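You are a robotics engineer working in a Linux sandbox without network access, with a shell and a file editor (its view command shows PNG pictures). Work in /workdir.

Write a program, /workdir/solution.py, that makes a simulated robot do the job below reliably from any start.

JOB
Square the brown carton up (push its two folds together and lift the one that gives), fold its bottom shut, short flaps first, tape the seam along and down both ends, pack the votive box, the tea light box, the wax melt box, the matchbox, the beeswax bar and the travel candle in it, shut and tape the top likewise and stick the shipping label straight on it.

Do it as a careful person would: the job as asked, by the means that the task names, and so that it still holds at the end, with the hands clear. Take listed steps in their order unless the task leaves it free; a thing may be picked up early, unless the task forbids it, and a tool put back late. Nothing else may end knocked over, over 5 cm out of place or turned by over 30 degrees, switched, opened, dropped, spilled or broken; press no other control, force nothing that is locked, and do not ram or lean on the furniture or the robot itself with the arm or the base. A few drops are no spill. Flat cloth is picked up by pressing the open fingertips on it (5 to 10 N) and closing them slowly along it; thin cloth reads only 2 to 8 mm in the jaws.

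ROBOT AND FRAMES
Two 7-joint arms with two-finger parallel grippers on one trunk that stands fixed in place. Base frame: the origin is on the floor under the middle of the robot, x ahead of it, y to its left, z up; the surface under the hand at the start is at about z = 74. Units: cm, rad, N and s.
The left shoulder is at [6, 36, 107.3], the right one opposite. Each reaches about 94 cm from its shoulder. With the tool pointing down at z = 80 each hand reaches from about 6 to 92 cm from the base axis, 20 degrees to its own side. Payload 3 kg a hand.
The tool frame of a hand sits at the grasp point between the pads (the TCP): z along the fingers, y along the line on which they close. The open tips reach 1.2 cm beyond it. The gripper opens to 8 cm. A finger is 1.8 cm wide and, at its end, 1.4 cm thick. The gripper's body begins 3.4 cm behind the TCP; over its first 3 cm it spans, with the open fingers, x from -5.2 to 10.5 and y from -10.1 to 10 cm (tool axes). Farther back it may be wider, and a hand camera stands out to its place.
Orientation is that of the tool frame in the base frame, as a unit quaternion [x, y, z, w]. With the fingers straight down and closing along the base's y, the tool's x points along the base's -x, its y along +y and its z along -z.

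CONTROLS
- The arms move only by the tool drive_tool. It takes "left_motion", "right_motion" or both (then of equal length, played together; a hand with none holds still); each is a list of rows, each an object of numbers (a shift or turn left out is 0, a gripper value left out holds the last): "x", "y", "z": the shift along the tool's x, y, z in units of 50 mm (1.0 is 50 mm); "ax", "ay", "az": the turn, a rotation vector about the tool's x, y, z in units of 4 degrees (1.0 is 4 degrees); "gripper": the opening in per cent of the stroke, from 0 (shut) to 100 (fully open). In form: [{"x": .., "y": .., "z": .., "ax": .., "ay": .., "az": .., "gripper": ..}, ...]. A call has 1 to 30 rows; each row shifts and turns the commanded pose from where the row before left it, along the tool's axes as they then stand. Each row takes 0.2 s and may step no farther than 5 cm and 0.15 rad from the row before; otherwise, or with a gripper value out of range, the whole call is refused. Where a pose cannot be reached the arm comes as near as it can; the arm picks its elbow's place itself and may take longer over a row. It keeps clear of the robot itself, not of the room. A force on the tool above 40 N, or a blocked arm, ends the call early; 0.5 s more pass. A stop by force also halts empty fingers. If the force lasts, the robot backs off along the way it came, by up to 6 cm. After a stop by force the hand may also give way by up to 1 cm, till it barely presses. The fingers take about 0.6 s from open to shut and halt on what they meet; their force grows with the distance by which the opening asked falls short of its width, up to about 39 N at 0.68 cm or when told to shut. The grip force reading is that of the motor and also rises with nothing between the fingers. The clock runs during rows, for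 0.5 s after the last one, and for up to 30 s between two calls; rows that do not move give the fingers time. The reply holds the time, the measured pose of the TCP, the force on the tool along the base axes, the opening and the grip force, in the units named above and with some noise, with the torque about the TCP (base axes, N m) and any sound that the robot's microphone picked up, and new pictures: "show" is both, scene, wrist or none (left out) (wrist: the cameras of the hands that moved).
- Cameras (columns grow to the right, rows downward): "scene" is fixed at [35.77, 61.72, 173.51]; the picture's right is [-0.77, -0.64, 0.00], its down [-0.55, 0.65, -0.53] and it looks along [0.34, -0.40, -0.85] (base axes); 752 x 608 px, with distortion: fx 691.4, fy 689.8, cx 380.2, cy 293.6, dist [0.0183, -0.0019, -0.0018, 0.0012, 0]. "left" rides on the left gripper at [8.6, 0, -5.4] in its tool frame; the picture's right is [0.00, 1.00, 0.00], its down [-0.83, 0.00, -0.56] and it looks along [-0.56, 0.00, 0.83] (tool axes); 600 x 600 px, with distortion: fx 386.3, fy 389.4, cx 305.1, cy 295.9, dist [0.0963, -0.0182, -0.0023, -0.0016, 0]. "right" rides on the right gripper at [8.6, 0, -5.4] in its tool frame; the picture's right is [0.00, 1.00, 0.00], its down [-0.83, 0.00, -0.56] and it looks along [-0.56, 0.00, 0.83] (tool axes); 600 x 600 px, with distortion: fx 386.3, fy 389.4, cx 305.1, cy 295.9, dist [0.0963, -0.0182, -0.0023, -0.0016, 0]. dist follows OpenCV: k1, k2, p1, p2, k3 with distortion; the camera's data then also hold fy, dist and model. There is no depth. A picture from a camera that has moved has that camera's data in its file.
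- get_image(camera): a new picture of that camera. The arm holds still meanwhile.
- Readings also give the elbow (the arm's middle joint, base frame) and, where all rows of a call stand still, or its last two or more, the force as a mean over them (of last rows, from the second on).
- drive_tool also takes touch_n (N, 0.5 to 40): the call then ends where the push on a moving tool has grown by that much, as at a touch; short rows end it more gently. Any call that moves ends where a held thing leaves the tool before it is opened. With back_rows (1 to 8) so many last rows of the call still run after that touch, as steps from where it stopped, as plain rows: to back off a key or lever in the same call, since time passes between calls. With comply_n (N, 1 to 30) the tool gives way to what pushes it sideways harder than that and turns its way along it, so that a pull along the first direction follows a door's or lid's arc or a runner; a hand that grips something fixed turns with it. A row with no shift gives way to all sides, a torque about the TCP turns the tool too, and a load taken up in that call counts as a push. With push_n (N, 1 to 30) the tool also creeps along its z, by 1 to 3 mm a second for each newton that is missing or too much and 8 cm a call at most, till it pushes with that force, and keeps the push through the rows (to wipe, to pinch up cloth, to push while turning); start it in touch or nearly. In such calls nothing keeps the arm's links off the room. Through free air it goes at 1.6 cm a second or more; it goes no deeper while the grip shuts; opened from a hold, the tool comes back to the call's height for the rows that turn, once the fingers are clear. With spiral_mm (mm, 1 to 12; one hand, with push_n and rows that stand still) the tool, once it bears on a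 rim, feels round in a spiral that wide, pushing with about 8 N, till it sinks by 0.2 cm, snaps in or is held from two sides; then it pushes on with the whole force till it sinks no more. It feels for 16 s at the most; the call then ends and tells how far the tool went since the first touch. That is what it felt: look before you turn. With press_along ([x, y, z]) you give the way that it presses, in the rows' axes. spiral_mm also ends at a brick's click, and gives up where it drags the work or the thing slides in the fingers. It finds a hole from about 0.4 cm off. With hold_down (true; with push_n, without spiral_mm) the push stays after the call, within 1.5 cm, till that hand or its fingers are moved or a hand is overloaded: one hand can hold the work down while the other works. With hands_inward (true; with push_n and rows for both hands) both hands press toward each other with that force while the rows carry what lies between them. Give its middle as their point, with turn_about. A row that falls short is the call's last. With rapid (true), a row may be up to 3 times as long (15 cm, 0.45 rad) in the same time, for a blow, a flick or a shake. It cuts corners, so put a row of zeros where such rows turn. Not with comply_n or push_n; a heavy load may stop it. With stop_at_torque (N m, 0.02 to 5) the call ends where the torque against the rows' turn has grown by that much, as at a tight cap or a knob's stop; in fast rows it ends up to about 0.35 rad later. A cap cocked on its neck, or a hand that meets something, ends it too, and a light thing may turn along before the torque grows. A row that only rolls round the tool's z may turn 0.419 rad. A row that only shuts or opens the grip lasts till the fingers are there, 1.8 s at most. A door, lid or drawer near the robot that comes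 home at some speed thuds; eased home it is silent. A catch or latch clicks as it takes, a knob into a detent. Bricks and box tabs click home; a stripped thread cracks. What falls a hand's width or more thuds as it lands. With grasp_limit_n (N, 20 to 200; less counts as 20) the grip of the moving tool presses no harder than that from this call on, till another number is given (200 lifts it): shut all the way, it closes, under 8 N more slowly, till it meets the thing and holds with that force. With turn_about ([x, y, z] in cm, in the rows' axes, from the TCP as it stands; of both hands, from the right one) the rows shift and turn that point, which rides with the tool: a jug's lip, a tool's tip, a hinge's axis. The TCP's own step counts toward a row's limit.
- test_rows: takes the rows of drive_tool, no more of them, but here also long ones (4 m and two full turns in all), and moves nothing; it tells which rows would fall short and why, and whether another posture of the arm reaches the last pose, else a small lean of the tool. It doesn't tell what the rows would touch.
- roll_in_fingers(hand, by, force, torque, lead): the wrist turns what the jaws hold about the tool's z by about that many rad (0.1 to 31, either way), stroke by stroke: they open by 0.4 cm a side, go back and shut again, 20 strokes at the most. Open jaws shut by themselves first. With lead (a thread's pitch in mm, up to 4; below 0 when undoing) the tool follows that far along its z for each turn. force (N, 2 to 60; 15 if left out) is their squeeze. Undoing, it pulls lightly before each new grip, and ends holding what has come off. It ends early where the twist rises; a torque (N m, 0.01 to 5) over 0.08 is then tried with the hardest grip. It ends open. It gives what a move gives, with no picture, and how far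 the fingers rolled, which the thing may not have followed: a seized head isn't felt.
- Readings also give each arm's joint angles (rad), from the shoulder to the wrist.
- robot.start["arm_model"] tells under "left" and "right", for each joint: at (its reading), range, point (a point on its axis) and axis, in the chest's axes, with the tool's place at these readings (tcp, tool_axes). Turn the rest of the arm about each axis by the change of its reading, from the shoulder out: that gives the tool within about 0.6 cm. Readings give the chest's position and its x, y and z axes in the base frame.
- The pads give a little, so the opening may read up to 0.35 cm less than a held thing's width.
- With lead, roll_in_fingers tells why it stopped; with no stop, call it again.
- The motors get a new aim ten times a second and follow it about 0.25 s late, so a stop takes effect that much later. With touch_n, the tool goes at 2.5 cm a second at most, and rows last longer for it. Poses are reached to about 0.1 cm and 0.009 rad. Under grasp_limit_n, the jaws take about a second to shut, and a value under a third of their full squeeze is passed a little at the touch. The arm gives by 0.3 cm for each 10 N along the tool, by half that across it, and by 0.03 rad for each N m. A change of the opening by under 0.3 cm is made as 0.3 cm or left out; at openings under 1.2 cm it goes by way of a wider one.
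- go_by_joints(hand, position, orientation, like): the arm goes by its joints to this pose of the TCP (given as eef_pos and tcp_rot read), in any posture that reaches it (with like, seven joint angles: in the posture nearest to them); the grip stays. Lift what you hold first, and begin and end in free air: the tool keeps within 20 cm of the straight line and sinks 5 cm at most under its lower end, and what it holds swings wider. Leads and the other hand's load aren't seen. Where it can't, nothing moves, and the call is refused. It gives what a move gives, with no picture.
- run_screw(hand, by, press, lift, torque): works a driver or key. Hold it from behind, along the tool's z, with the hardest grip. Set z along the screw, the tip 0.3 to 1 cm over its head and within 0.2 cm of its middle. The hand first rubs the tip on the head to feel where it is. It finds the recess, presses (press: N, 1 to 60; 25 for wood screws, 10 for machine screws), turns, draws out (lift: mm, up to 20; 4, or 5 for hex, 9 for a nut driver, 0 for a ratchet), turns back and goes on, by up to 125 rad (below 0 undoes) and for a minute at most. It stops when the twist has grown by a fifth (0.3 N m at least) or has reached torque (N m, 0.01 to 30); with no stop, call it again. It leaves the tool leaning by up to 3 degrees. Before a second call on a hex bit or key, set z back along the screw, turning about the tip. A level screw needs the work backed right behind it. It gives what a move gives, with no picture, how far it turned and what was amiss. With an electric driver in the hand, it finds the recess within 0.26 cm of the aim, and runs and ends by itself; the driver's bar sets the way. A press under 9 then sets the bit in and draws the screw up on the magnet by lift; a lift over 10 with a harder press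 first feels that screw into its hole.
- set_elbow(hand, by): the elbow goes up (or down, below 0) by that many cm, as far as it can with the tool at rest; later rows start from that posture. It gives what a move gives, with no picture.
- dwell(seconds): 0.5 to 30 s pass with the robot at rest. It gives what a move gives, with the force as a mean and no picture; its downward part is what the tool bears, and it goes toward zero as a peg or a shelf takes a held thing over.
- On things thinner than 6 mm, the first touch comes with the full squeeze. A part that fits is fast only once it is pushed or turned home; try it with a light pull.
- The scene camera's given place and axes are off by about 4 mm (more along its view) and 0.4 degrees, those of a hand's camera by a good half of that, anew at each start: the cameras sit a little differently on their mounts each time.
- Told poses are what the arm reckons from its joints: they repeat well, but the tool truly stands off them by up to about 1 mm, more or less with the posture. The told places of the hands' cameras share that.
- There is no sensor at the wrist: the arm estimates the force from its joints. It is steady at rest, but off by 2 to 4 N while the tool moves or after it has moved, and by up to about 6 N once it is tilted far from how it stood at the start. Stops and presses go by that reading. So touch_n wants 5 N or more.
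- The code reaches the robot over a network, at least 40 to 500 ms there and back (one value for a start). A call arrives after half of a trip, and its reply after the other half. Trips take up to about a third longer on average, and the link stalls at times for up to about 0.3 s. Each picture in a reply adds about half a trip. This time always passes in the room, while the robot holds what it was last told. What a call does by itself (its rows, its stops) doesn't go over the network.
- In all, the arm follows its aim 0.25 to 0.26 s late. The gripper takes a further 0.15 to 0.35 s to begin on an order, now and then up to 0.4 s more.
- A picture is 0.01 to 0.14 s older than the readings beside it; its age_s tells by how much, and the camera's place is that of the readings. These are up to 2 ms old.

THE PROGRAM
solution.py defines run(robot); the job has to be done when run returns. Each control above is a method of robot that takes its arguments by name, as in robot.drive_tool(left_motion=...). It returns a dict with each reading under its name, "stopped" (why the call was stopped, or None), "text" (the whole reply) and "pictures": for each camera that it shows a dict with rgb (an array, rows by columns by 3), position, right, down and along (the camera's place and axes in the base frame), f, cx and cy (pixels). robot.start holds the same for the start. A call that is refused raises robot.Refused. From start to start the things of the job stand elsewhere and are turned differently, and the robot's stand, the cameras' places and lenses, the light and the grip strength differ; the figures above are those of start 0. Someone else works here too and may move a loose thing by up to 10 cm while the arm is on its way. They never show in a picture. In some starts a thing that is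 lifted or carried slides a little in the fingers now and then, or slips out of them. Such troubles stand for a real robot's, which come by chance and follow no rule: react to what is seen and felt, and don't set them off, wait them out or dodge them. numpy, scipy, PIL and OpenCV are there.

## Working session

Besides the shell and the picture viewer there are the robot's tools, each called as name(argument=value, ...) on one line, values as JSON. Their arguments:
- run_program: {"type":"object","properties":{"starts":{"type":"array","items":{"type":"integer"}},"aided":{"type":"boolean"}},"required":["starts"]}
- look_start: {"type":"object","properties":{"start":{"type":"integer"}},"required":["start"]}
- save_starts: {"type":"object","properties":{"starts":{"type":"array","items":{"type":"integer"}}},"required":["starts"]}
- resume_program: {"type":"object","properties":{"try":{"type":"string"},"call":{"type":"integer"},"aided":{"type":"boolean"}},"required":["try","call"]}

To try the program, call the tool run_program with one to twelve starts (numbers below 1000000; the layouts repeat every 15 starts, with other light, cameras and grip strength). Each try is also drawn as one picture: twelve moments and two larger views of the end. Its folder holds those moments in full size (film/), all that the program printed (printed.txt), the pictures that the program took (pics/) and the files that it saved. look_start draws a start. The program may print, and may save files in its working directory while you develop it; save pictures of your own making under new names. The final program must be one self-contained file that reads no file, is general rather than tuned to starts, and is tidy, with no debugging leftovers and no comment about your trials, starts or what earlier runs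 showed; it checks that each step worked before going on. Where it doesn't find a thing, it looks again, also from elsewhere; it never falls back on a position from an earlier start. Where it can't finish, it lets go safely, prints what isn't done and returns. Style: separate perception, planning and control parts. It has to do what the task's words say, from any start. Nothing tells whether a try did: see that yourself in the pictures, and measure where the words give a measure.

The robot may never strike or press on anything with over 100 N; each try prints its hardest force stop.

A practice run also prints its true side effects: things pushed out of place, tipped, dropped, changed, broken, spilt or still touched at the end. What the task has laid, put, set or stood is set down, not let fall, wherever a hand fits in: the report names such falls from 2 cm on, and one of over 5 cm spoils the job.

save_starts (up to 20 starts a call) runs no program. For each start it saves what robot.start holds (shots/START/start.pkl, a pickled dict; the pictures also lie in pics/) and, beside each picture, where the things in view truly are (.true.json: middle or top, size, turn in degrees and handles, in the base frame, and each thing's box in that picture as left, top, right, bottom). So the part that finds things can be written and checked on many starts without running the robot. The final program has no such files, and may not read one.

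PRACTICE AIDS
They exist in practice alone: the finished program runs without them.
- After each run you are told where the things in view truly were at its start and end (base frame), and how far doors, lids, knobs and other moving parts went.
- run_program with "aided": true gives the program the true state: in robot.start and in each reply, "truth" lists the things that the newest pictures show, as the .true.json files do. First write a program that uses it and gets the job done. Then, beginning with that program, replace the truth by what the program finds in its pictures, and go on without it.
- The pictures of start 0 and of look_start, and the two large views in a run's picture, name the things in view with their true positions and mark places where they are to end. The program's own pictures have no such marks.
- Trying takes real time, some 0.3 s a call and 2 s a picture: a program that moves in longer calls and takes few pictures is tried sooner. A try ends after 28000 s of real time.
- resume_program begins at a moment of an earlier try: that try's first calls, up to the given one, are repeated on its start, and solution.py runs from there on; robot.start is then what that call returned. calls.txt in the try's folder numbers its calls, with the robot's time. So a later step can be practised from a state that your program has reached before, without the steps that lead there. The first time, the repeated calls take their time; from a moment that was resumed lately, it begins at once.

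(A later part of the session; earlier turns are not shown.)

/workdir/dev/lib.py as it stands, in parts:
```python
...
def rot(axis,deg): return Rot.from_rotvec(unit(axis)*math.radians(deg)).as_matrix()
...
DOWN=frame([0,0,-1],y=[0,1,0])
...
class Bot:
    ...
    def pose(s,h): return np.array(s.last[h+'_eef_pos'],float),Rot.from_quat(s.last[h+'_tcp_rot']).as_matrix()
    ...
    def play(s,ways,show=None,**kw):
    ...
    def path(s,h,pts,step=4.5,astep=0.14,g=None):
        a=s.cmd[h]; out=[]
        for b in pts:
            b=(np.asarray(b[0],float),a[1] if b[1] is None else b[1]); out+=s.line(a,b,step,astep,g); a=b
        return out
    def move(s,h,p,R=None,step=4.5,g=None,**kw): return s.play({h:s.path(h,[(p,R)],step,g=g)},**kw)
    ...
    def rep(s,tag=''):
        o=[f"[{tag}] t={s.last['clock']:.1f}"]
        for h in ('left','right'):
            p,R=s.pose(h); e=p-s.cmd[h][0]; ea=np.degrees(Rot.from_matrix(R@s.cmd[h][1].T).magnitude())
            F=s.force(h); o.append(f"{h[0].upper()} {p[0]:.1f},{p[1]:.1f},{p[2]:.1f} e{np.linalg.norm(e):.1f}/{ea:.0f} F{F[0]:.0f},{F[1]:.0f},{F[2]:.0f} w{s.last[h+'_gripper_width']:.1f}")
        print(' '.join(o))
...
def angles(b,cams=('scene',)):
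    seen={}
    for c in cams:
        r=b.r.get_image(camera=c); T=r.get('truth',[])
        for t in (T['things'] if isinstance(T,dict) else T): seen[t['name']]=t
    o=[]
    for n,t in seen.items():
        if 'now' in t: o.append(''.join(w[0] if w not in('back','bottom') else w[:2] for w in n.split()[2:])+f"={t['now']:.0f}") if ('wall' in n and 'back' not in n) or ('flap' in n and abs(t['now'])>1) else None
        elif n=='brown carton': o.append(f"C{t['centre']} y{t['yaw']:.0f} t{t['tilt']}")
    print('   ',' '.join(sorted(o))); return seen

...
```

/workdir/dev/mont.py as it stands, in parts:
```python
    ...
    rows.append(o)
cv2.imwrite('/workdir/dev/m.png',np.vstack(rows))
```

resume_program(try="010_start1", call=7, aided=true)

```text
start 1: the program ran to its end; ended at 42 s after 16 calls; force stops 1, the hardest at 40 N; side effects: pc carton left is still touched; pc matches is still touched; pc carton right is still touched; picture: runs/013_start1/film.png
truly, at the start (base frame, cm): brown carton middle [73.0, 18.0, 74.2], turned -90.0 degrees; votive box middle [73.2, 57.1, 76.1], turned 25.0 degrees; brown carton inside top [68.5, 18.0, 82.3], turned -90.0 degrees; tea light box middle [73.5, 46.4, 75.7], turned -29.0 degrees; wax melt box middle [85.4, 47.4, 75.4], turned -173.0 degrees; matchbox middle [67.3, 34.0, 74.9], turned -155.0 degrees; beeswax bar middle [86.1, 36.8, 75.1], turned -153.0 degrees; travel candle middle [65.2, 56.2, 75.8], turned 12.0 degrees; shipping label middle [77.5, -34.0, 81.5], turned -90.0 degrees; red tape gun middle [73.9, -19.1, 76.9], turned 10.0 degrees; brown carton right bottom flap middle [64.3, -1.0, 74.5], turned to -0.0 degrees (shut 90.0, open 0.0); brown carton right wall middle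 [73.0, -1.0, 74.5], turned to 2.0 degrees (shut 90.0, open 0.0); brown carton back bottom flap middle [63.9, 2.0, 75.1], turned to 0.0 degrees (shut 90.0, open 0.0); brown carton back wall middle [73.0, 2.0, 75.1], turned to 178.0 degrees (shut 90.0, open 0.0); brown carton right top flap middle [81.7, -1.0, 74.5], turned to -0.0 degrees (shut 90.0, open 0.0); brown carton back top flap middle [82.1, 2.0, 75.1], turned to 0.0 degrees (shut 90.0, open 0.0)
truly, at the end (base frame, cm): brown carton middle [73.3, 8.7, 74.7], turned -91.0 degrees; matchbox middle [67.6, 32.1, 74.9], turned -156.0 degrees; shipping label middle [77.5, -34.0, 81.5], turned -90.0 degrees; brown carton right wall middle [73.1, -4.4, 82.1], turned to 78.9 degrees (shut 90.0, open 0.0); brown carton left wall middle [73.5, 17.9, 83.2], turned to 78.9 degrees (shut 90.0, open 0.0); brown carton right bottom flap middle [64.3, -4.2, 82.1], turned to -0.0 degrees (shut 90.0, open 0.0); brown carton left bottom flap middle [64.7, 18.1, 83.2], turned to 0.0 degrees (shut 90.0, open 0.0); brown carton right top flap middle [81.8, -4.5, 82.1], turned to -0.0 degrees (shut 90.0, open 0.0); brown carton left top flap middle [82.2, 17.8, 83.2], turned to 0.0 degrees (shut 90.0, open 0.0); brown carton back bottom flap middle [64.1, 5.0, 90.6], turned to 0.0 degrees (shut 90.0, open 0.0); brown carton front bottom flap middle [64.2, 8.8, 74.7], turned to 0.0 degrees (shut 90.0, open 0.0); red tape gun middle [73.9, -19.1, 76.9], turned 10.0 degrees; brown carton front top flap middle [82.4, 8.5, 74.7], turned to 0.5 degrees (shut 90.0, open 0.0); brown carton back top flap middle [82.4, 4.7, 90.6], turned to 0.0 degrees (shut 90.0, open 0.0); label feeder middle [80.1, -34.0, 77.7], turned -90.0 degrees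; leaflet middle [108.9, 8.0, 87.3], turned -90.0 degrees
truly, parts that move: brown carton right bottom flap turns from 90 (shut) to 0 (open) degrees: -0 at the start, -0 to -0 on the way, -0 at the end; brown carton right wall turns from 90 (shut) to 0 (open) degrees: 2 at the start, 2 to 79.1 on the way, 78.9 at the end; brown carton back bottom flap turns from 90 (shut) to 0 (open) degrees: 0 at the start, 0 to 0 on the way, 0 at the end; brown carton back wall turns from 90 (shut) to 0 (open) degrees: 178 at the start, 100.9 to 178 on the way, 101.1 at the end; brown carton right top flap turns from 90 (shut) to 0 (open) degrees: -0 at the start, -0 to -0 on the way, -0 at the end; brown carton back top flap turns from 90 (shut) to 0 (open) degrees: 0 at the start, 0 to 0 on the way, 0 at the end; brown carton left wall turns from 90 (shut) to 0 (open) degrees: 7.8 at the start, 7.8 to 79.1 on the way, 78.9 at the end; brown carton left bottom flap turns from 90 (shut) to 0 (open) degrees: 0 at the start, 0 to 0 on the way, 0 at the end
[20] t=19.8 L 71.0,31.2,75.3 e0.8/1 F-0,15,2 w0.0 R 70.1,-7.6,80.4 e0.0/0 F-1,-14,4 w0.0
    C[73.5, 19.2, 74.2] y-91 t0 lw=22 rw=22
[45] t=23.7 L 71.0,30.6,75.2 e0.2/0 F0,6,2 w0.0 R 70.0,-4.8,86.3 e0.0/0 F-1,-5,0 w0.0
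    C[73.4, 18.5, 74.4] y-91 t1 lw=45 rw=45
STOP stopped in row 6 (left hand): the force on the tool passed its limit at 40 N (the readings are from after the 
[shift] t=26.2 L 71.0,24.5,75.3 e0.0/0 F-2,2,2 w1.0 R 70.0,-11.1,86.2 e0.0/0 F-1,-4,0 w0.0
    C[73.3, 12.4, 74.4] y-91 t1 lw=44 rw=44
[tilt] t=28.9 L 71.1,24.2,75.8 e0.3/1 F-0,5,3 w0.0 R 70.0,-11.1,86.3 e0.1/0 F-1,-4,2 w0.0
    C[73.4, 11.8, 74.6] y-91 t2 lw=50 rw=50
SHORT right [70.  -2.6 90.6] [69.9 -4.3 90.8] ['stops so far: 1, the hardest at 40 N']
[80] t=33.1 L 71.1,24.1,75.8 e0.3/1 F-1,4,3 w0.0 R 69.9,-4.3,90.8 e0.0/0 F-1,-4,2 w0.0
    C[73.0, 11.5, 74.9] y-93 t3 lw=77 rw=77
[shift] t=35.4 L 71.1,21.2,75.8 e0.3/1 F0,4,3 w0.0 R 69.9,-7.5,90.7 e0.1/0 F-1,-2,2 w0.0
    C[73.0, 8.6, 74.9] y-93 t3 lw=77 rw=77
[slide] t=38.4 L 71.1,21.2,75.8 e0.3/1 F0,4,4 w0.0 R 69.9,-7.4,87.9 e0.1/0 F-1,-4,3 w0.0
    C[73.2, 8.6, 74.7] y-92 t2 lw=79 rw=79
[hook] t=41.0 L 71.1,21.2,75.8 e0.3/1 F1,4,3 w0.0 R 70.0,-7.5,87.5 e0.0/0 F-5,-7,19 w0.0
    C[73.3, 8.7, 74.7] y-91 t3 lw=79 rw=79
```

```bash
cd /workdir; tail -2 runs/013_start1/calls.txt; cat > solution.py <<'E'
import sys,os
sys.path.insert(0,'/workdir/dev')
from lib import *
def run(robot):
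    b=Bot(robot)
    RR=rot(Z,90)@DOWN
    def C(a): r=math.radians(a); return np.array([0,-16*math.cos(r),16*math.sin(r)])
    def arc(a0,a1,n,**kw):
        p=b.cmd['right'][0]; b.play({'right':[(p+C(a)-C(a0),RR) for a in np.linspace(a0,a1,n+1)[1:]]},**kw)
        if kw: b.cmd['right']=b.pose('right')
        b.rep(a1); return angles(b)
    arc(76,90,6,push_n=18)
    b.move('left',b.cmd['left'][0]+[0,3,4],step=1); b.rep('leftoff');b.move('left',[65,36,100],DOWN); angles(b)
    arc(90,110,8,push_n=12); arc(110,135,8,push_n=8); arc(135,160,8)
    b.last=robot.dwell(seconds=10); b.rep('dwell')
    b.move('right',b.cmd['right'][0]+[0,-0.6,0.8]); 
    arc(160,135,8); arc(135,110,8); arc(110,90,8); arc(90,70,6)
    b.move('right',b.cmd['right'][0]+[0,-6,8]); b.rep('rel'); angles(b)
    robot.dwell(seconds=20); angles(b)
E
```

```text
22 41.0 s drive_tool
23 41.4 s get_image
```

resume_program(try="013_start1", call=23, aided=true)

```text
start 1: the program ran to its end; ended at 106 s after 25 calls; force stops 2, the hardest at 40 N; side effects: none; picture: runs/014_start1/film.png
truly, at the start (base frame, cm): brown carton middle [73.0, 18.0, 74.2], turned -90.0 degrees; votive box middle [73.2, 57.1, 76.1], turned 25.0 degrees; brown carton inside top [68.5, 18.0, 82.3], turned -90.0 degrees; tea light box middle [73.5, 46.4, 75.7], turned -29.0 degrees; wax melt box middle [85.4, 47.4, 75.4], turned -173.0 degrees; matchbox middle [67.3, 34.0, 74.9], turned -155.0 degrees; beeswax bar middle [86.1, 36.8, 75.1], turned -153.0 degrees; travel candle middle [65.2, 56.2, 75.8], turned 12.0 degrees; shipping label middle [77.5, -34.0, 81.5], turned -90.0 degrees; red tape gun middle [73.9, -19.1, 76.9], turned 10.0 degrees; brown carton right bottom flap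 middle [64.3, -1.0, 74.5], turned to -0.0 degrees (shut 90.0, open 0.0); brown carton right wall middle [73.0, -1.0, 74.5], turned to 2.0 degrees (shut 90.0, open 0.0); brown carton back bottom flap middle [63.9, 2.0, 75.1], turned to 0.0 degrees (shut 90.0, open 0.0); brown carton back wall middle [73.0, 2.0, 75.1], turned to 178.0 degrees (shut 90.0, open 0.0); brown carton right top flap middle [81.7, -1.0, 74.5], turned to -0.0 degrees (shut 90.0, open 0.0); brown carton back top flap middle [82.1, 2.0, 75.1], turned to 0.0 degrees (shut 90.0, open 0.0)
truly, at the end (base frame, cm): brown carton middle [74.5, 19.3, 74.2], turned -96.0 degrees; brown carton inside top [70.1, 19.7, 82.3], turned -96.0 degrees; tea light box middle [73.5, 46.4, 75.7], turned -29.0 degrees; matchbox middle [68.3, 34.1, 74.9], turned -174.0 degrees; shipping label middle [77.5, -34.0, 81.5], turned -90.0 degrees; red tape gun middle [73.9, -19.1, 76.9], turned 10.0 degrees; label feeder middle [80.1, -34.0, 77.7], turned -90.0 degrees; brown carton right wall middle [72.6, 0.4, 74.5], turned to 2.0 degrees (shut 90.0, open 0.0); brown carton left bottom flap middle [66.1, 23.2, 74.8], turned to 0.0 degrees (shut 90.0, open 0.0); brown carton right bottom flap middle [63.9, 1.3, 74.5], turned to 0.0 degrees (shut 90.0, open 0.0); brown carton right top flap middle [81.3, -0.5, 74.5], turned to 0.0 degrees (shut 90.0, open 0.0); brown carton back wall middle [72.9, 3.4, 75.1], turned to 178.0 degrees (shut 90.0, open 0.0); brown carton back bottom flap middle [63.8, 4.3, 75.1], turned to 0.1 degrees (shut 90.0, open 0.0); brown carton front bottom flap middle [65.4, 20.2, 74.2], turned to 0.0 degrees (shut 90.0, open 0.0); brown carton left wall middle [74.8, 22.3, 74.8], turned to 2.0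 degrees (shut 90.0, open 0.0); brown carton back top flap middle [82.0, 2.5, 75.1], turned to 0.0 degrees (shut 90.0, open 0.0)
truly, parts that move: brown carton right bottom flap turns from 90 (shut) to 0 (open) degrees: -0 at the start, -0 to -0 on the way, 0 at the end; brown carton right wall turns from 90 (shut) to 0 (open) degrees: 2 at the start, 2 to 79.8 on the way, 2 at the end; brown carton back bottom flap turns from 90 (shut) to 0 (open) degrees: 0 at the start, 0 to 0.1 on the way, 0.1 at the end; brown carton back wall turns from 90 (shut) to 0 (open) degrees: 178 at the start, 100.2 to 178 on the way, 178 at the end; brown carton right top flap turns from 90 (shut) to 0 (open) degrees: -0 at the start, -0 to -0 on the way, 0 at the end; brown carton back top flap turns from 90 (shut) to 0 (open) degrees: 0 at the start, 0 to 0 on the way, 0 at the end; brown carton left wall turns from 90 (shut) to 0 (open) degrees: 7.8 at the start, 2 to 79.8 on the way, 2 at the end; brown carton left bottom flap turns from 90 (shut) to 0 (open) degrees: 0 at the start, 0 to 0 on the way, 0 at the end
STOP stopped in row 3 (right hand): the force on the tool passed its limit at 40 N (the readings are from after the
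[90] t=43.0 L 71.2,21.2,75.9 e0.0/0 F1,2,1 w0.0 R 70.0,-6.7,87.1 e0.0/0 F-1,-1,2 w0.0
    C[73.5, 8.6, 74.2] y-91 t0 lw=80 rw=80
[leftoff] t=45.4 L 71.1,24.2,79.9 e0.1/0 F-0,0,0 w0.0 R 70.0,-6.6,87.1 e0.0/0 F-1,-1,1 w0.0
    C[73.8, 16.7, 74.2] y-92 t0 lw=30 rw=30
SHORT right [70.  -1.2 86.1] [69.9 -1.2 84.4] ['stops so far: 2, the hardest at 40 N']
[110] t=51.7 L 65.0,36.0,100.0 e0.0/0 F1,-1,-1 w0.0 R 69.9,-1.2,84.4 e0.0/0 F-1,-2,2 w0.0
    C[73.8, 16.7, 74.2] y-92 t0 lw=30 rw=30
[135] t=54.8 L 65.0,36.0,100.0 e0.0/0 F1,-1,-1 w0.0 R 70.0,4.7,80.8 e0.0/0 F-0,-2,3 w0.0
    C[74.2, 18.1, 74.2] y-94 t0 lw=17 rw=17
SHORT right [70.   8.4 74.9] [70.3  8.4 76.5] ['stops so far: 2, the hardest at 40 N']
[160] t=57.8 L 64.9,36.0,100.0 e0.1/0 F1,-1,-1 w0.0 R 70.3,8.4,76.5 e0.0/0 F-4,-9,27 w0.0
    C[74.9, 20.1, 74.3] y-96 t1 lw=2 rw=2
[dwell] t=69.3 L 65.0,36.0,100.0 e0.1/0 F1,-1,-1 w0.0 R 70.4,8.5,76.5 e0.1/0 F-2,-6,26 w0.0
SHORT right [70.3  4.1 83.1] [70.1  4.1 81.6] ['stops so far: 2, the hardest at 40 N']
[135] t=72.9 L 65.0,36.0,100.0 e0.1/0 F2,-0,-1 w0.0 R 70.1,4.1,81.6 e0.0/0 F0,1,0 w0.0
    C[74.5, 19.3, 74.2] y-96 t0 lw=2 rw=2
[110] t=75.8 L 65.0,36.0,100.0 e0.1/0 F-1,-0,0 w0.0 R 70.0,-1.8,85.5 e0.1/0 F-1,-0,1 w0.0
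    C[74.5, 19.3, 74.2] y-96 t0 lw=2 rw=2
[90] t=78.8 L 65.0,36.0,100.0 e0.1/0 F-1,-0,0 w0.0 R 70.1,-7.2,86.4 e0.1/0 F-0,-0,0 w0.0
    C[74.5, 19.3, 74.2] y-96 t0 lw=2 rw=2
[70] t=81.5 L 65.0,36.0,100.0 e0.0/0 F-1,-0,2 w0.0 R 70.1,-12.8,85.4 e0.1/0 F-1,-1,1 w0.0
    C[74.5, 19.3, 74.2] y-96 t0 rw=2
[rel] t=83.4 L 65.0,36.0,100.0 e0.1/0 F1,1,2 w0.0 R 70.0,-18.7,93.5 e0.2/0 F-0,-0,0 w0.0
    C[74.5, 19.3, 74.2] y-96 t0 lw=2 rw=2
    C[74.5, 19.3, 74.2] y-96 t0 lw=2 rw=2
```

```bash
cd /workdir
sed -n 24,26p runs/014_start1/calls.txt; cat > solution.py <<'E'
import sys,os
sys.path.insert(0,'/workdir/dev')
from lib import *
def run(robot):
    b=Bot(robot)
    RR=rot(Z,90)@DOWN
    def P(a,c): r=math.radians(a); return np.array([70,-2.5-1.3-16*math.cos(r),74.7+16*math.sin(r)-3.4-c]),RR
    def arc(a0,a1,n,c0,c1):
        b.play({'right':[P(a,c) for a,c in np.linspace([a0,c0],[a1,c1],n+1)[1:]]}); b.rep(a1); return angles(b)
    arc(80,92,10,0,0.2); arc(92,92,3,0.2,0.6)
    b.move('left',b.cmd['left'][0]+[0,3,4],step=1); b.rep('leftoff');b.move('left',[65,36,100],DOWN); angles(b)
    arc(92,110,10,0.6,0.5); arc(110,130,8,0.5,0.3)
    b.last=robot.dwell(seconds=5); b.rep('dwell')
    arc(130,110,8,0.3,-1); arc(110,90,8,-1,-1); arc(90,70,6,-1,-1)
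    b.move('right',b.cmd['right'][0]+[0,-6,4],step=1); b.rep('rel'); angles(b)
    robot.dwell(seconds=20); angles(b)
E
```

```text
24 43.0 s drive_tool
25 43.3 s get_image
26 45.4 s drive_tool
```

resume_program(try="014_start1", call=25, aided=true)

```text
start 1: the program ran to its end; ended at 100 s after 22 calls; force stops 1, the hardest at 40 N; side effects: none; picture: runs/015_start1/film.png
truly, at the start (base frame, cm): brown carton middle [73.0, 18.0, 74.2], turned -90.0 degrees; votive box middle [73.2, 57.1, 76.1], turned 25.0 degrees; brown carton inside top [68.5, 18.0, 82.3], turned -90.0 degrees; tea light box middle [73.5, 46.4, 75.7], turned -29.0 degrees; wax melt box middle [85.4, 47.4, 75.4], turned -173.0 degrees; matchbox middle [67.3, 34.0, 74.9], turned -155.0 degrees; beeswax bar middle [86.1, 36.8, 75.1], turned -153.0 degrees; travel candle middle [65.2, 56.2, 75.8], turned 12.0 degrees; shipping label middle [77.5, -34.0, 81.5], turned -90.0 degrees; red tape gun middle [73.9, -19.1, 76.9], turned 10.0 degrees; brown carton right bottom flap middle [64.3, -1.0, 74.5], turned to -0.0 degrees (shut 90.0, open 0.0); brown carton right wall middle [73.0, -1.0, 74.5], turned to 2.0 degrees (shut 90.0, open 0.0); brown carton back bottom flap middle [63.9, 2.0, 75.1], turned to 0.0 degrees (shut 90.0, open 0.0); brown carton back wall middle [73.0, 2.0, 75.1], turned to 178.0 degrees (shut 90.0, open 0.0); brown carton right top flap middle [81.7, -1.0, 74.5], turned to -0.0 degrees (shut 90.0, open 0.0); brown carton back top flap middle [82.1, 2.0, 75.1], turned to 0.0 degrees (shut 90.0, open 0.0)
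truly, at the end (base frame, cm): brown carton middle [73.3, 13.7, 74.2], turned -90.0 degrees; shipping label middle [77.5, -34.0, 81.5], turned -90.0 degrees; red tape gun middle [73.9, -19.1, 76.9], turned 10.0 degrees; brown carton right wall middle [73.2, 0.2, 82.0], turned to 73.3 degrees (shut 90.0, open 0.0); brown carton right bottom flap middle [64.5, 0.3, 82.0], turned to 0.0 degrees (shut 90.0, open 0.0); brown carton right top flap middle [82.0, 0.2, 82.0], turned to 0.0 degrees (shut 90.0, open 0.0); brown carton left bottom flap middle [64.6, 22.6, 82.1], turned to 0.0 degrees (shut 90.0, open 0.0); brown carton left wall middle [73.3, 22.6, 82.1], turned to 73.3 degrees (shut 90.0, open 0.0); brown carton back bottom flap middle [64.1, 9.1, 89.9], turned to 0.1 degrees (shut 90.0, open 0.0); label feeder middle [80.1, -34.0, 77.7], turned -90.0 degrees; brown carton back top flap middle [82.4, 9.1, 89.9], turned to 0.0 degrees (shut 90.0, open 0.0); brown carton left top flap middle [82.1, 22.5, 82.1], turned to -0.0 degrees (shut 90.0, open 0.0); brown carton front bottom flap middle [64.2, 13.7, 74.2], turned to 0.1 degrees (shut 90.0, open 0.0); brown carton front top flap middle [82.4, 13.7, 74.2], turned to 0.5 degrees (shut 90.0, open 0.0)
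truly, parts that move: brown carton right bottom flap turns from 90 (shut) to 0 (open) degrees: -0 at the start, -0 to -0 on the way, 0 at the end; brown carton right wall turns from 90 (shut) to 0 (open) degrees: 2 at the start, 2 to 123.6 on the way, 73.3 at the end; brown carton back bottom flap turns from 90 (shut) to 0 (open) degrees: 0 at the start, 0 to 0.1 on the way, 0.1 at the end; brown carton back wall turns from 90 (shut) to 0 (open) degrees: 178 at the start, 178 to 178 on the way, 178 at the end; brown carton right top flap turns from 90 (shut) to 0 (open) degrees: -0 at the start, -0 to -0 on the way, 0 at the end; brown carton back top flap turns from 90 (shut) to 0 (open) degrees: 0 at the start, 0 to 0 on the way, 0 at the end; brown carton left wall turns from 90 (shut) to 0 (open) degrees: 78.9 at the start, 73.3 to 123.6 on the way, 73.3 at the end; brown carton left bottom flap turns from 90 (shut) to 0 (open) degrees: 0 at the start, 0 to 0 on the way, 0 at the end
[92] t=46.4 L 71.2,21.6,75.9 e0.3/0 F1,5,2 w0.0 R 70.0,-3.5,87.1 e0.2/1 F-1,-7,3 w0.0
    C[73.5, 5.6, 74.3] y-91 t1 lw=106 rw=106
[92] t=48.4 L 71.2,21.6,75.9 e0.3/0 F1,6,2 w0.0 R 70.1,-3.4,86.7 e0.2/1 F-1,-7,4 w0.0
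    C[73.5, 5.3, 74.4] y-91 t1 lw=109 rw=109
[leftoff] t=50.9 L 71.2,24.2,79.8 e0.1/0 F1,2,1 w0.0 R 70.0,-3.2,86.8 e0.1/0 F-1,-1,4 w0.0
    C[73.4, 7.7, 74.2] y-90 t0 lw=97 rw=97
[110] t=57.6 L 65.0,36.0,99.9 e0.1/0 F-0,0,0 w0.0 R 70.1,1.8,86.1 e0.3/0 F-0,-2,6 w0.0
    C[73.4, 13.1, 74.2] y-90 t0 lw=97 rw=97
[130] t=60.6 L 64.9,36.0,99.9 e0.1/0 F1,1,1 w0.0 R 70.0,6.7,83.6 e0.4/0 F-1,1,8 w0.0
    C[73.4, 13.8, 74.2] y-90 t0 lw=123 rw=123
[dwell] t=67.0 L 65.0,36.0,99.9 e0.1/0 F1,1,1 w0.0 R 70.0,6.7,83.5 e0.3/0 F-0,1,7 w0.0
[110] t=69.5 L 65.0,36.0,99.9 e0.1/0 F1,1,1 w0.0 R 70.0,1.7,87.4 e0.0/0 F-0,-1,1 w0.0
    C[73.3, 13.7, 74.2] y-90 t0 lw=92 rw=92
[90] t=72.5 L 65.0,36.0,99.9 e0.1/0 F1,2,1 w0.0 R 70.0,-3.8,88.3 e0.1/0 F0,1,2 w0.0
    C[73.3, 13.7, 74.2] y-90 t0 lw=73 rw=73
[70] t=75.1 L 65.0,36.0,99.9 e0.1/0 F1,2,1 w0.0 R 70.0,-9.2,87.4 e0.1/0 F-1,-1,1 w0.0
    C[73.3, 13.7, 74.2] y-90 t0 lw=73 rw=73
[rel] t=78.2 L 65.0,36.0,99.9 e0.1/0 F1,0,-1 w0.0 R 70.0,-15.3,91.4 e0.1/0 F1,-1,1 w0.0
    C[73.3, 13.7, 74.2] y-90 t0 lw=73 rw=73
    C[73.3, 13.7, 74.2] y-90 t0 lw=73 rw=73
```

```bash
cd /workdir
cat > dev/core.py <<'E'
import math

import cv2
import numpy as np
from scipy.spatial.transform import Rotation

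X, Y, Z = np.eye(3)
LEFT, RIGHT = "left", "right"
TABLE = 74.0
TIP = 1.2


class Failed(Exception):
    """A step of the job could not be done."""


def unit(v):
    v = np.asarray(v, float)
    return v / np.linalg.norm(v)


def rot(axis, degrees):
    return Rotation.from_rotvec(unit(axis) * math.radians(degrees)).as_matrix()


def sin(degrees):
    return math.sin(math.radians(degrees))


def cos(degrees):
    return math.cos(math.radians(degrees))


def heading(degrees):
    return np.array([cos(degrees), sin(degrees), 0.0])


def bearing(v):
    return math.degrees(math.atan2(v[1], v[0]))


def wrap(degrees, period=360.0):
    return (degrees + period / 2) % period - period / 2


def ramp(value, start, end):
    return float(np.clip((value - start) / (end - start), 0, 1))


def tool_axes(fingers, camera):
    """Tool frame with the fingers along one vector and the camera toward another."""
    z = unit(fingers)
    x = unit(camera - z * (z @ camera))
    return np.column_stack([x, np.cross(z, x), z])


def turn_between(a, b):
    return math.degrees(Rotation.from_matrix(a.T @ b).magnitude())


DOWN = tool_axes(-Z, -X)


class Pose:
    """A place p and an orientation R in the base frame, optionally with a jaw opening."""

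    def __init__(self, p, R, jaw=None):
        self.p, self.R, self.jaw = np.asarray(p, float), R, jaw

    @staticmethod
    def placing(local, point, R, jaw=None):
        """The pose that has orientation R and puts its own point `local` at `point`."""
        return Pose(np.asarray(point, float) - R @ np.asarray(local, float), R, jaw)

    def at(self, *local):
        return self.p + self.R @ np.array(local, float)

    def local(self, point):
        return (np.asarray(point, float) - self.p) @ self.R

    def shifted(self, by):
        return Pose(self.p + by, self.R, self.jaw)

    def turned(self, axis, degrees, about):
        Q = rot(axis, degrees)
        return Pose(about + Q @ (self.p - about), Q @ self.R, self.jaw)

    def opened(self, jaw):
        return Pose(self.p, self.R, jaw)

    def __mul__(self, other):
        return Pose(self.p + self.R @ other.p, self.R @ other.R, other.jaw)

    def inverse(self):
        return Pose(-self.p @ self.R, self.R.T)


def between(a, b, share):
    spin = Rotation.from_matrix(a.R.T @ b.R).as_rotvec()
    return Pose(a.p + (b.p - a.p) * share, a.R @ Rotation.from_rotvec(spin * share).as_matrix(), b.jaw)


class Stopped(Failed):
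    """A move ended early."""


class Arms:
    """Pose-level control of both hands on top of drive_tool."""

    def __init__(self, robot):
        self.robot, self.reply = robot, robot.start
        self.aim = {hand: self.pose(hand) for hand in (LEFT, RIGHT)}

    def pose(self, hand):
        return Pose(self.reply[hand + "_eef_pos"], Rotation.from_quat(self.reply[hand + "_tcp_rot"]).as_matrix())

    def force(self, hand):
        return np.array(self.reply[hand + "_force"], float)

    def jaw(self, hand):
        return self.reply[hand + "_gripper_width"]

    def joints(self, hand):
        return np.array(self.reply[hand + "_joint angles"], float)

    def forget_aim(self, hand):
        self.aim[hand] = self.pose(hand)

    def _rows(self, hand, poses):
        rows, last = [], self.aim[hand]
        for pose in poses:
            shift = last.local(pose.p) / 5
            spin = Rotation.from_matrix(last.R.T @ pose.R).as_rotvec() / math.radians(4)
            row = dict(zip(("x", "y", "z", "ax", "ay", "az"), map(float, np.r_[shift, spin])))
            if pose.jaw is not None:
                row["gripper"] = float(np.clip(pose.jaw * 12.5, 0, 100))
            rows.append(row)
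            last = pose
        return rows

    def _fill(self, ways, step, turn):
        """Subdivide the hands' waypoints alike, so that no row is longer than asked."""
        count = max(map(len, ways.values()))
        filled, last = {hand: [] for hand in ways}, dict(self.aim)
        for k in range(count):
            goal = {hand: way[min(k, len(way) - 1)] for hand, way in ways.items()}
            rows = max(math.ceil(max(np.linalg.norm(goal[h].p - last[h].p) / step,
                                     turn_between(last[h].R, goal[h].R) / turn, 1) - 1e-6) for h in ways)
            for hand in ways:
                filled[hand] += [between(last[hand], goal[hand], (i + 1) / rows) for i in range(rows)]
            last = goal
        return filled

    def follow(self, ways, step=4.0, turn=7.5, **options):
        """Drive each hand through its waypoints; gives why it stopped early, or None."""
        ways = self._fill(ways, step, turn)
        for first in range(0, len(next(iter(ways.values()))), 30):
            part = {hand: way[first:first + 30] for hand, way in ways.items()}
            self.reply = self.robot.drive_tool(**{h + "_motion": self._rows(h, w) for h, w in part.items()}, **options)
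            for hand, way in part.items():
                self.aim[hand] = Pose(way[-1].p, way[-1].R)
                if self.reply["stopped"] or "push_n" in options:
                    self.forget_aim(hand)
            if self.reply["stopped"]:
                return self.reply["stopped"]
        return None

    def drive(self, ways, **options):
        """As follow, where a stop is a failure."""
        why = self.follow(ways, **options)
        if why:
            raise Stopped(why)

    def move(self, hand, *poses, **options):
        self.drive({hand: list(poses)}, **options)

    def shift(self, hand, by, **options):
        self.move(hand, self.aim[hand].shifted(by), **options)

    def press(self, hand, poses, force, toward, **options):
        """Follow the poses while pushing in a base-frame direction."""
        along = [float(v) for v in self.aim[hand].R.T @ unit(toward)]
        self.move(hand, *poses, push_n=force, press_along=along, **options)

    def settle(self, goals, tolerance=0.12):
        """In free air: take out what the hands still miss of their goals."""
        for hand in goals:
            self.forget_aim(hand)
        off = {h: [g] for h, g in goals.items()
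               if np.linalg.norm(g.p - self.aim[h].p) > tolerance or turn_between(g.R, self.aim[h].R) > 0.6}
        if off:
            self.drive(off)
        for hand, goal in goals.items():
            if np.linalg.norm(goal.p - self.pose(hand).p) > 0.6 or turn_between(goal.R, self.pose(hand).R) > 3:
                self.forget_aim(hand)
                raise Stopped(f"the {hand} hand does not reach {np.round(goal.p)}")

    def travel(self, ways, **options):
        """A move through free air that ends exactly at its goals."""
        self.drive(ways, **options)
        self.settle({hand: way[-1] for hand, way in ways.items()})

    def set_jaw(self, hand, width, **options):
        self.follow({hand: [self.aim[hand].opened(width)]}, **options)

    def rest(self, seconds=0.5):
        self.reply = self.robot.dwell(seconds=seconds)

    def picture(self, camera):
        self.reply = self.robot.get_image(camera=camera)
        return self.reply["pictures"][camera]
E
cat > dev/dbg.py <<'E'
from core import *
import traceback
def things(r):
    T=r.get('truth',[]); return {t['name']:t for t in (T['things'] if isinstance(T,dict) else T)}
def rep(a,tag=''):
    o=[f"[{tag}]"]
    for h in (LEFT,RIGHT):
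        P=a.pose(h); F=a.force(h); p=P.p
        o.append(f"{h[0].upper()} {p[0]:.1f},{p[1]:.1f},{p[2]:.1f} e{np.linalg.norm(p-a.aim[h].p):.1f}/{turn_between(P.R,a.aim[h].R):.0f} F{F[0]:.0f},{F[1]:.0f},{F[2]:.0f} w{a.jaw(h):.1f}")
    print(' '.join(o),[l[:90] for l in a.reply['text'].split('\n') if not l.startswith(('left','right','chest','clock','stops so far','taken'))] or '')
def ang(a,tag='',cams=('scene',),r=True):
    if r: rep(a,tag)
    seen={}
    for c in cams: a.picture(c); seen.update(things(a.reply))
    o=[]
    for n,t in seen.items():
        if 'now' in t:
            if ('wall' in n and 'back' not in n) or ('flap' in n and abs(t['now'])>1.5):
                o.append(''.join(w[0] if w not in('back','bottom') else w[:2] for w in n.split()[2:])+f"={t['now']:.0f}")
        elif n=='brown carton': o.append(f"C{t['centre']} y{t['yaw']:.0f} t{t['tilt']}")
    print('   ',' '.join(sorted(o))); return seen
def snap(a,cam,name):
    pic=a.picture(cam); cv2.imwrite(name+'.png',pic['rgb'][...,::-1]); return pic
def guarded(f):
    def run(robot):
        a=Arms(robot)
        try: f(a)
        except Failed as e:
            print('FAILED',str(e)[:160],[f'{t.name}:{t.lineno}' for t in traceback.extract_tb(e.__traceback__)][1:-1]); ang(a,'fail')
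    return run
E
cat > dev/steps.py <<'E'
from core import *
from dbg import *

LONG, SHORT, DEPTH, FLAP, CARD = 22.0, 16.0, 10.2, 8.0, 0.35


def open_folds(arms, hinge, axis, lane=0.0, slide=0.0):
    """hinge: middle of the crease between front and right wall; axis: along the tube, bottom to top."""
    across = np.cross(Z, axis)
    base = hinge * [1, 1, 0] + lane * axis
    stop = Pose(base + (LONG + 1.5) * across + (TABLE + TIP + 0.1) * Z, tool_axes(-Z, across), 0)
    push = Pose(base - (SHORT + 1.5) * across + (TABLE + TIP + 0.15) * Z, tool_axes(-Z, -across), 0)
    arms.travel({LEFT: [stop.shifted(20 * Z), stop.shifted(3 * Z)], RIGHT: [push.shifted(20 * Z), push.shifted(3 * Z)]})
    arms.drive({LEFT: [stop], RIGHT: [push]}, step=1)
    arms.shift(RIGHT, 1.2 * across, step=0.5)
    arms.press(RIGHT, [arms.aim[RIGHT]] * 12, 29, across)
    arms.press(RIGHT, [arms.aim[RIGHT].shifted(2 * Z)], 29, across, step=0.15)
    ang(arms, 'gave')

    def swing(start, end, force):
        def fold(angle):
            return SHORT * (sin(angle) * Z - cos(angle) * across)
        here = arms.aim[RIGHT]
        way = [here.shifted(fold(a) - fold(start)) for a in np.linspace(start, end, int(abs(end - start) / 2) + 2)[1:]]
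        if force:
            arms.press(RIGHT, way, force, across)
        else:
            arms.move(RIGHT, *way)
        ang(arms, end)

    swing(8.5, 22, 16)
    swing(22, 46, 9)
    arms.shift(LEFT, 0.3 * Z, step=0.2)
    by = slide * axis - 12 * across
    arms.drive({hand: [arms.aim[hand].shifted(by)] for hand in (LEFT, RIGHT)}, step=1)
    ang(arms, 'shift')
    corner = arms.aim[LEFT].at(-0.9, 0, TIP)
    arms.move(LEFT, *[arms.aim[LEFT].turned(axis, -t, corner).shifted(max(0, 1.8 * sin(t) - 0.25) * Z - 1.2 * sin(t) * across)
                      for t in np.linspace(4, 28, 7)])
    ang(arms, 'tilt')
    swing(48, 80, 8)
    swing(80, 92, None)
    here = arms.aim[RIGHT]
    swing(92, 60, None)
    swing(60, 46, None)
    arms.shift(RIGHT, 6 * Z - 3 * across)
    ang(arms, 'released')
E
cat > solution.py <<'E'
import sys
sys.path.insert(0,'/workdir/dev')
from steps import *
@guarded
def run(a):
    open_folds(a,np.array([73,7,74.35]),X,-2,-5)
E
```

```text
(no output)
```

run_program(starts=[1], aided=true)

```text
start 1: the program ran to its end; ended at 49 s after 25 calls; force stops 0; side effects: none; picture: runs/016_start1/film.png
truly, at the start (base frame, cm): brown carton middle [73.0, 18.0, 74.2], turned -90.0 degrees; votive box middle [73.2, 57.1, 76.1], turned 25.0 degrees; brown carton inside top [68.5, 18.0, 82.3], turned -90.0 degrees; tea light box middle [73.5, 46.4, 75.7], turned -29.0 degrees; wax melt box middle [85.4, 47.4, 75.4], turned -173.0 degrees; matchbox middle [67.3, 34.0, 74.9], turned -155.0 degrees; beeswax bar middle [86.1, 36.8, 75.1], turned -153.0 degrees; travel candle middle [65.2, 56.2, 75.8], turned 12.0 degrees; shipping label middle [77.5, -34.0, 81.5], turned -90.0 degrees; red tape gun middle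 [73.9, -19.1, 76.9], turned 10.0 degrees; brown carton right bottom flap middle [64.3, -1.0, 74.5], turned to -0.0 degrees (shut 90.0, open 0.0); brown carton right wall middle [73.0, -1.0, 74.5], turned to 2.0 degrees (shut 90.0, open 0.0); brown carton back bottom flap middle [63.9, 2.0, 75.1], turned to 0.0 degrees (shut 90.0, open 0.0); brown carton back wall middle [73.0, 2.0, 75.1], turned to 178.0 degrees (shut 90.0, open 0.0); brown carton right top flap middle [81.7, -1.0, 74.5], turned to -0.0 degrees (shut 90.0, open 0.0); brown carton back top flap middle [82.1, 2.0, 75.1], turned to 0.0 degrees (shut 90.0, open 0.0)
truly, at the end (base frame, cm): brown carton middle [67.9, 6.2, 74.2], turned -90.0 degrees; votive box middle [73.2, 57.1, 76.1], turned 25.0 degrees; brown carton inside top [63.4, 6.2, 82.4], turned -90.0 degrees; tea light box middle [73.5, 46.4, 75.7], turned -29.0 degrees; wax melt box middle [85.4, 47.4, 75.4], turned -173.0 degrees; matchbox middle [67.3, 34.0, 74.9], turned -155.0 degrees; beeswax bar middle [86.1, 36.8, 75.1], turned -153.0 degrees; travel candle middle [65.2, 56.2, 75.8], turned 12.0 degrees; shipping label middle [77.5, -34.0, 81.5], turned -90.0 degrees; brown carton left wall middle [67.9, 10.8, 79.2], turned to 35.9 degrees (shut 90.0, open 0.0); brown carton left bottom flap middle [59.1, 10.8, 79.2], turned to 0.0 degrees (shut 90.0, open 0.0); brown carton left top flap middle [76.6, 10.8, 79.3], turned to 0.0 degrees (shut 90.0, open 0.0); brown carton front bottom flap middle [58.8, 6.2, 74.2], turned to 0.3 degrees (shut 90.0, open 0.0); brown carton front top flap middle [77.1, 6.2, 74.3], turned to 0.6 degrees (shut 90.0, open 0.0); brown carton right wall middle [68.0, -11.4, 78.9], turned to 35.9 degrees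 (shut 90.0, open 0.0); brown carton back wall middle [67.9, -6.8, 84.0], turned to 144.1 degrees (shut 90.0, open 0.0)
truly, parts that move: brown carton right bottom flap turns from 90 (shut) to 0 (open) degrees: -0 at the start, -0 to -0 on the way, -0 at the end; brown carton right wall turns from 90 (shut) to 0 (open) degrees: 2 at the start, 2 to 87.3 on the way, 35.9 at the end; brown carton back bottom flap turns from 90 (shut) to 0 (open) degrees: 0 at the start, 0 to 0 on the way, 0 at the end; brown carton back wall turns from 90 (shut) to 0 (open) degrees: 178 at the start, 92.7 to 178 on the way, 144.1 at the end; brown carton right top flap turns from 90 (shut) to 0 (open) degrees: -0 at the start, -0 to -0 on the way, -0 at the end; brown carton back top flap turns from 90 (shut) to 0 (open) degrees: 0 at the start, 0 to 0 on the way, 0 at the end; brown carton left wall turns from 90 (shut) to 0 (open) degrees: 2 at the start, 2 to 87.3 on the way, 35.9 at the end; brown carton left bottom flap turns from 90 (shut) to 0 (open) degrees: 0 at the start, 0 to 0 on the way, 0 at the end
[gave] L 71.1,32.0,75.3 e1.5/1 F2,26,2 w0.0 R 71.2,-7.6,77.1 e0.0/0 F-0,-29,3 w0.0 
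    C[73.2, 20.1, 74.2] y-90 t0 lw=8 rw=8
[22] L 71.0,31.3,75.3 e0.8/0 F0,16,2 w0.0 R 71.2,-7.2,81.1 e0.0/0 F1,-14,5 w0.0 
    C[73.1, 19.3, 74.2] y-90 t0 lw=25 rw=25
[46] L 71.0,30.6,75.3 e0.1/0 F2,6,1 w0.0 R 71.0,-4.2,86.5 e0.0/0 F-1,-4,1 w0.0 
    C[73.0, 18.4, 74.2] y-90 t0 lw=49 rw=49
[shift] L 66.0,18.6,75.7 e0.1/0 F3,4,-0 w0.0 R 65.9,-16.1,86.5 e0.1/0 F0,-2,1 w0.0 
    C[68.0, 6.4, 74.2] y-90 t0 lw=50 rw=50
[tilt] L 66.0,18.5,75.8 e0.2/0 F-1,6,-2 w0.0 R 65.9,-16.2,86.6 e0.1/0 F1,-4,4 w0.0 
    C[68.0, 6.0, 74.5] y-90 t2 lw=53 rw=53
[80] L 66.0,18.5,75.7 e0.1/0 F-0,2,-2 w0.0 R 65.8,-10.0,90.3 e0.0/0 F-1,-4,2 w0.0 
    C[67.7, 5.8, 74.7] y-92 t2 lw=77 rw=77
[92] L 66.0,18.5,75.7 e0.2/0 F-2,4,-0 w0.0 R 65.9,-6.8,90.6 e0.1/0 F1,-6,3 w0.0 
    C[68.0, 3.9, 76.0] y-90 t10 lw=87 rw=87
[60] L 66.0,18.5,75.7 e0.1/0 F-1,1,1 w0.0 R 65.9,-15.3,88.4 e0.1/0 F-1,-2,2 w0.0 
    C[67.9, 6.1, 74.2] y-90 t0 lw=55 rw=55
[46] L 66.0,18.4,75.7 e0.1/0 F-1,1,0 w0.0 R 65.8,-18.4,86.2 e0.1/0 F-1,-0,2 w0.0 
    C[67.9, 6.2, 74.2] y-90 t0 lw=36 rw=36
[released] L 66.0,18.4,75.7 e0.1/0 F-0,1,0 w0.0 R 65.9,-21.3,92.1 e0.1/0 F-0,-1,1 w0.0 
    C[67.9, 6.2, 74.2] y-90 t0 lw=36 rw=36
```

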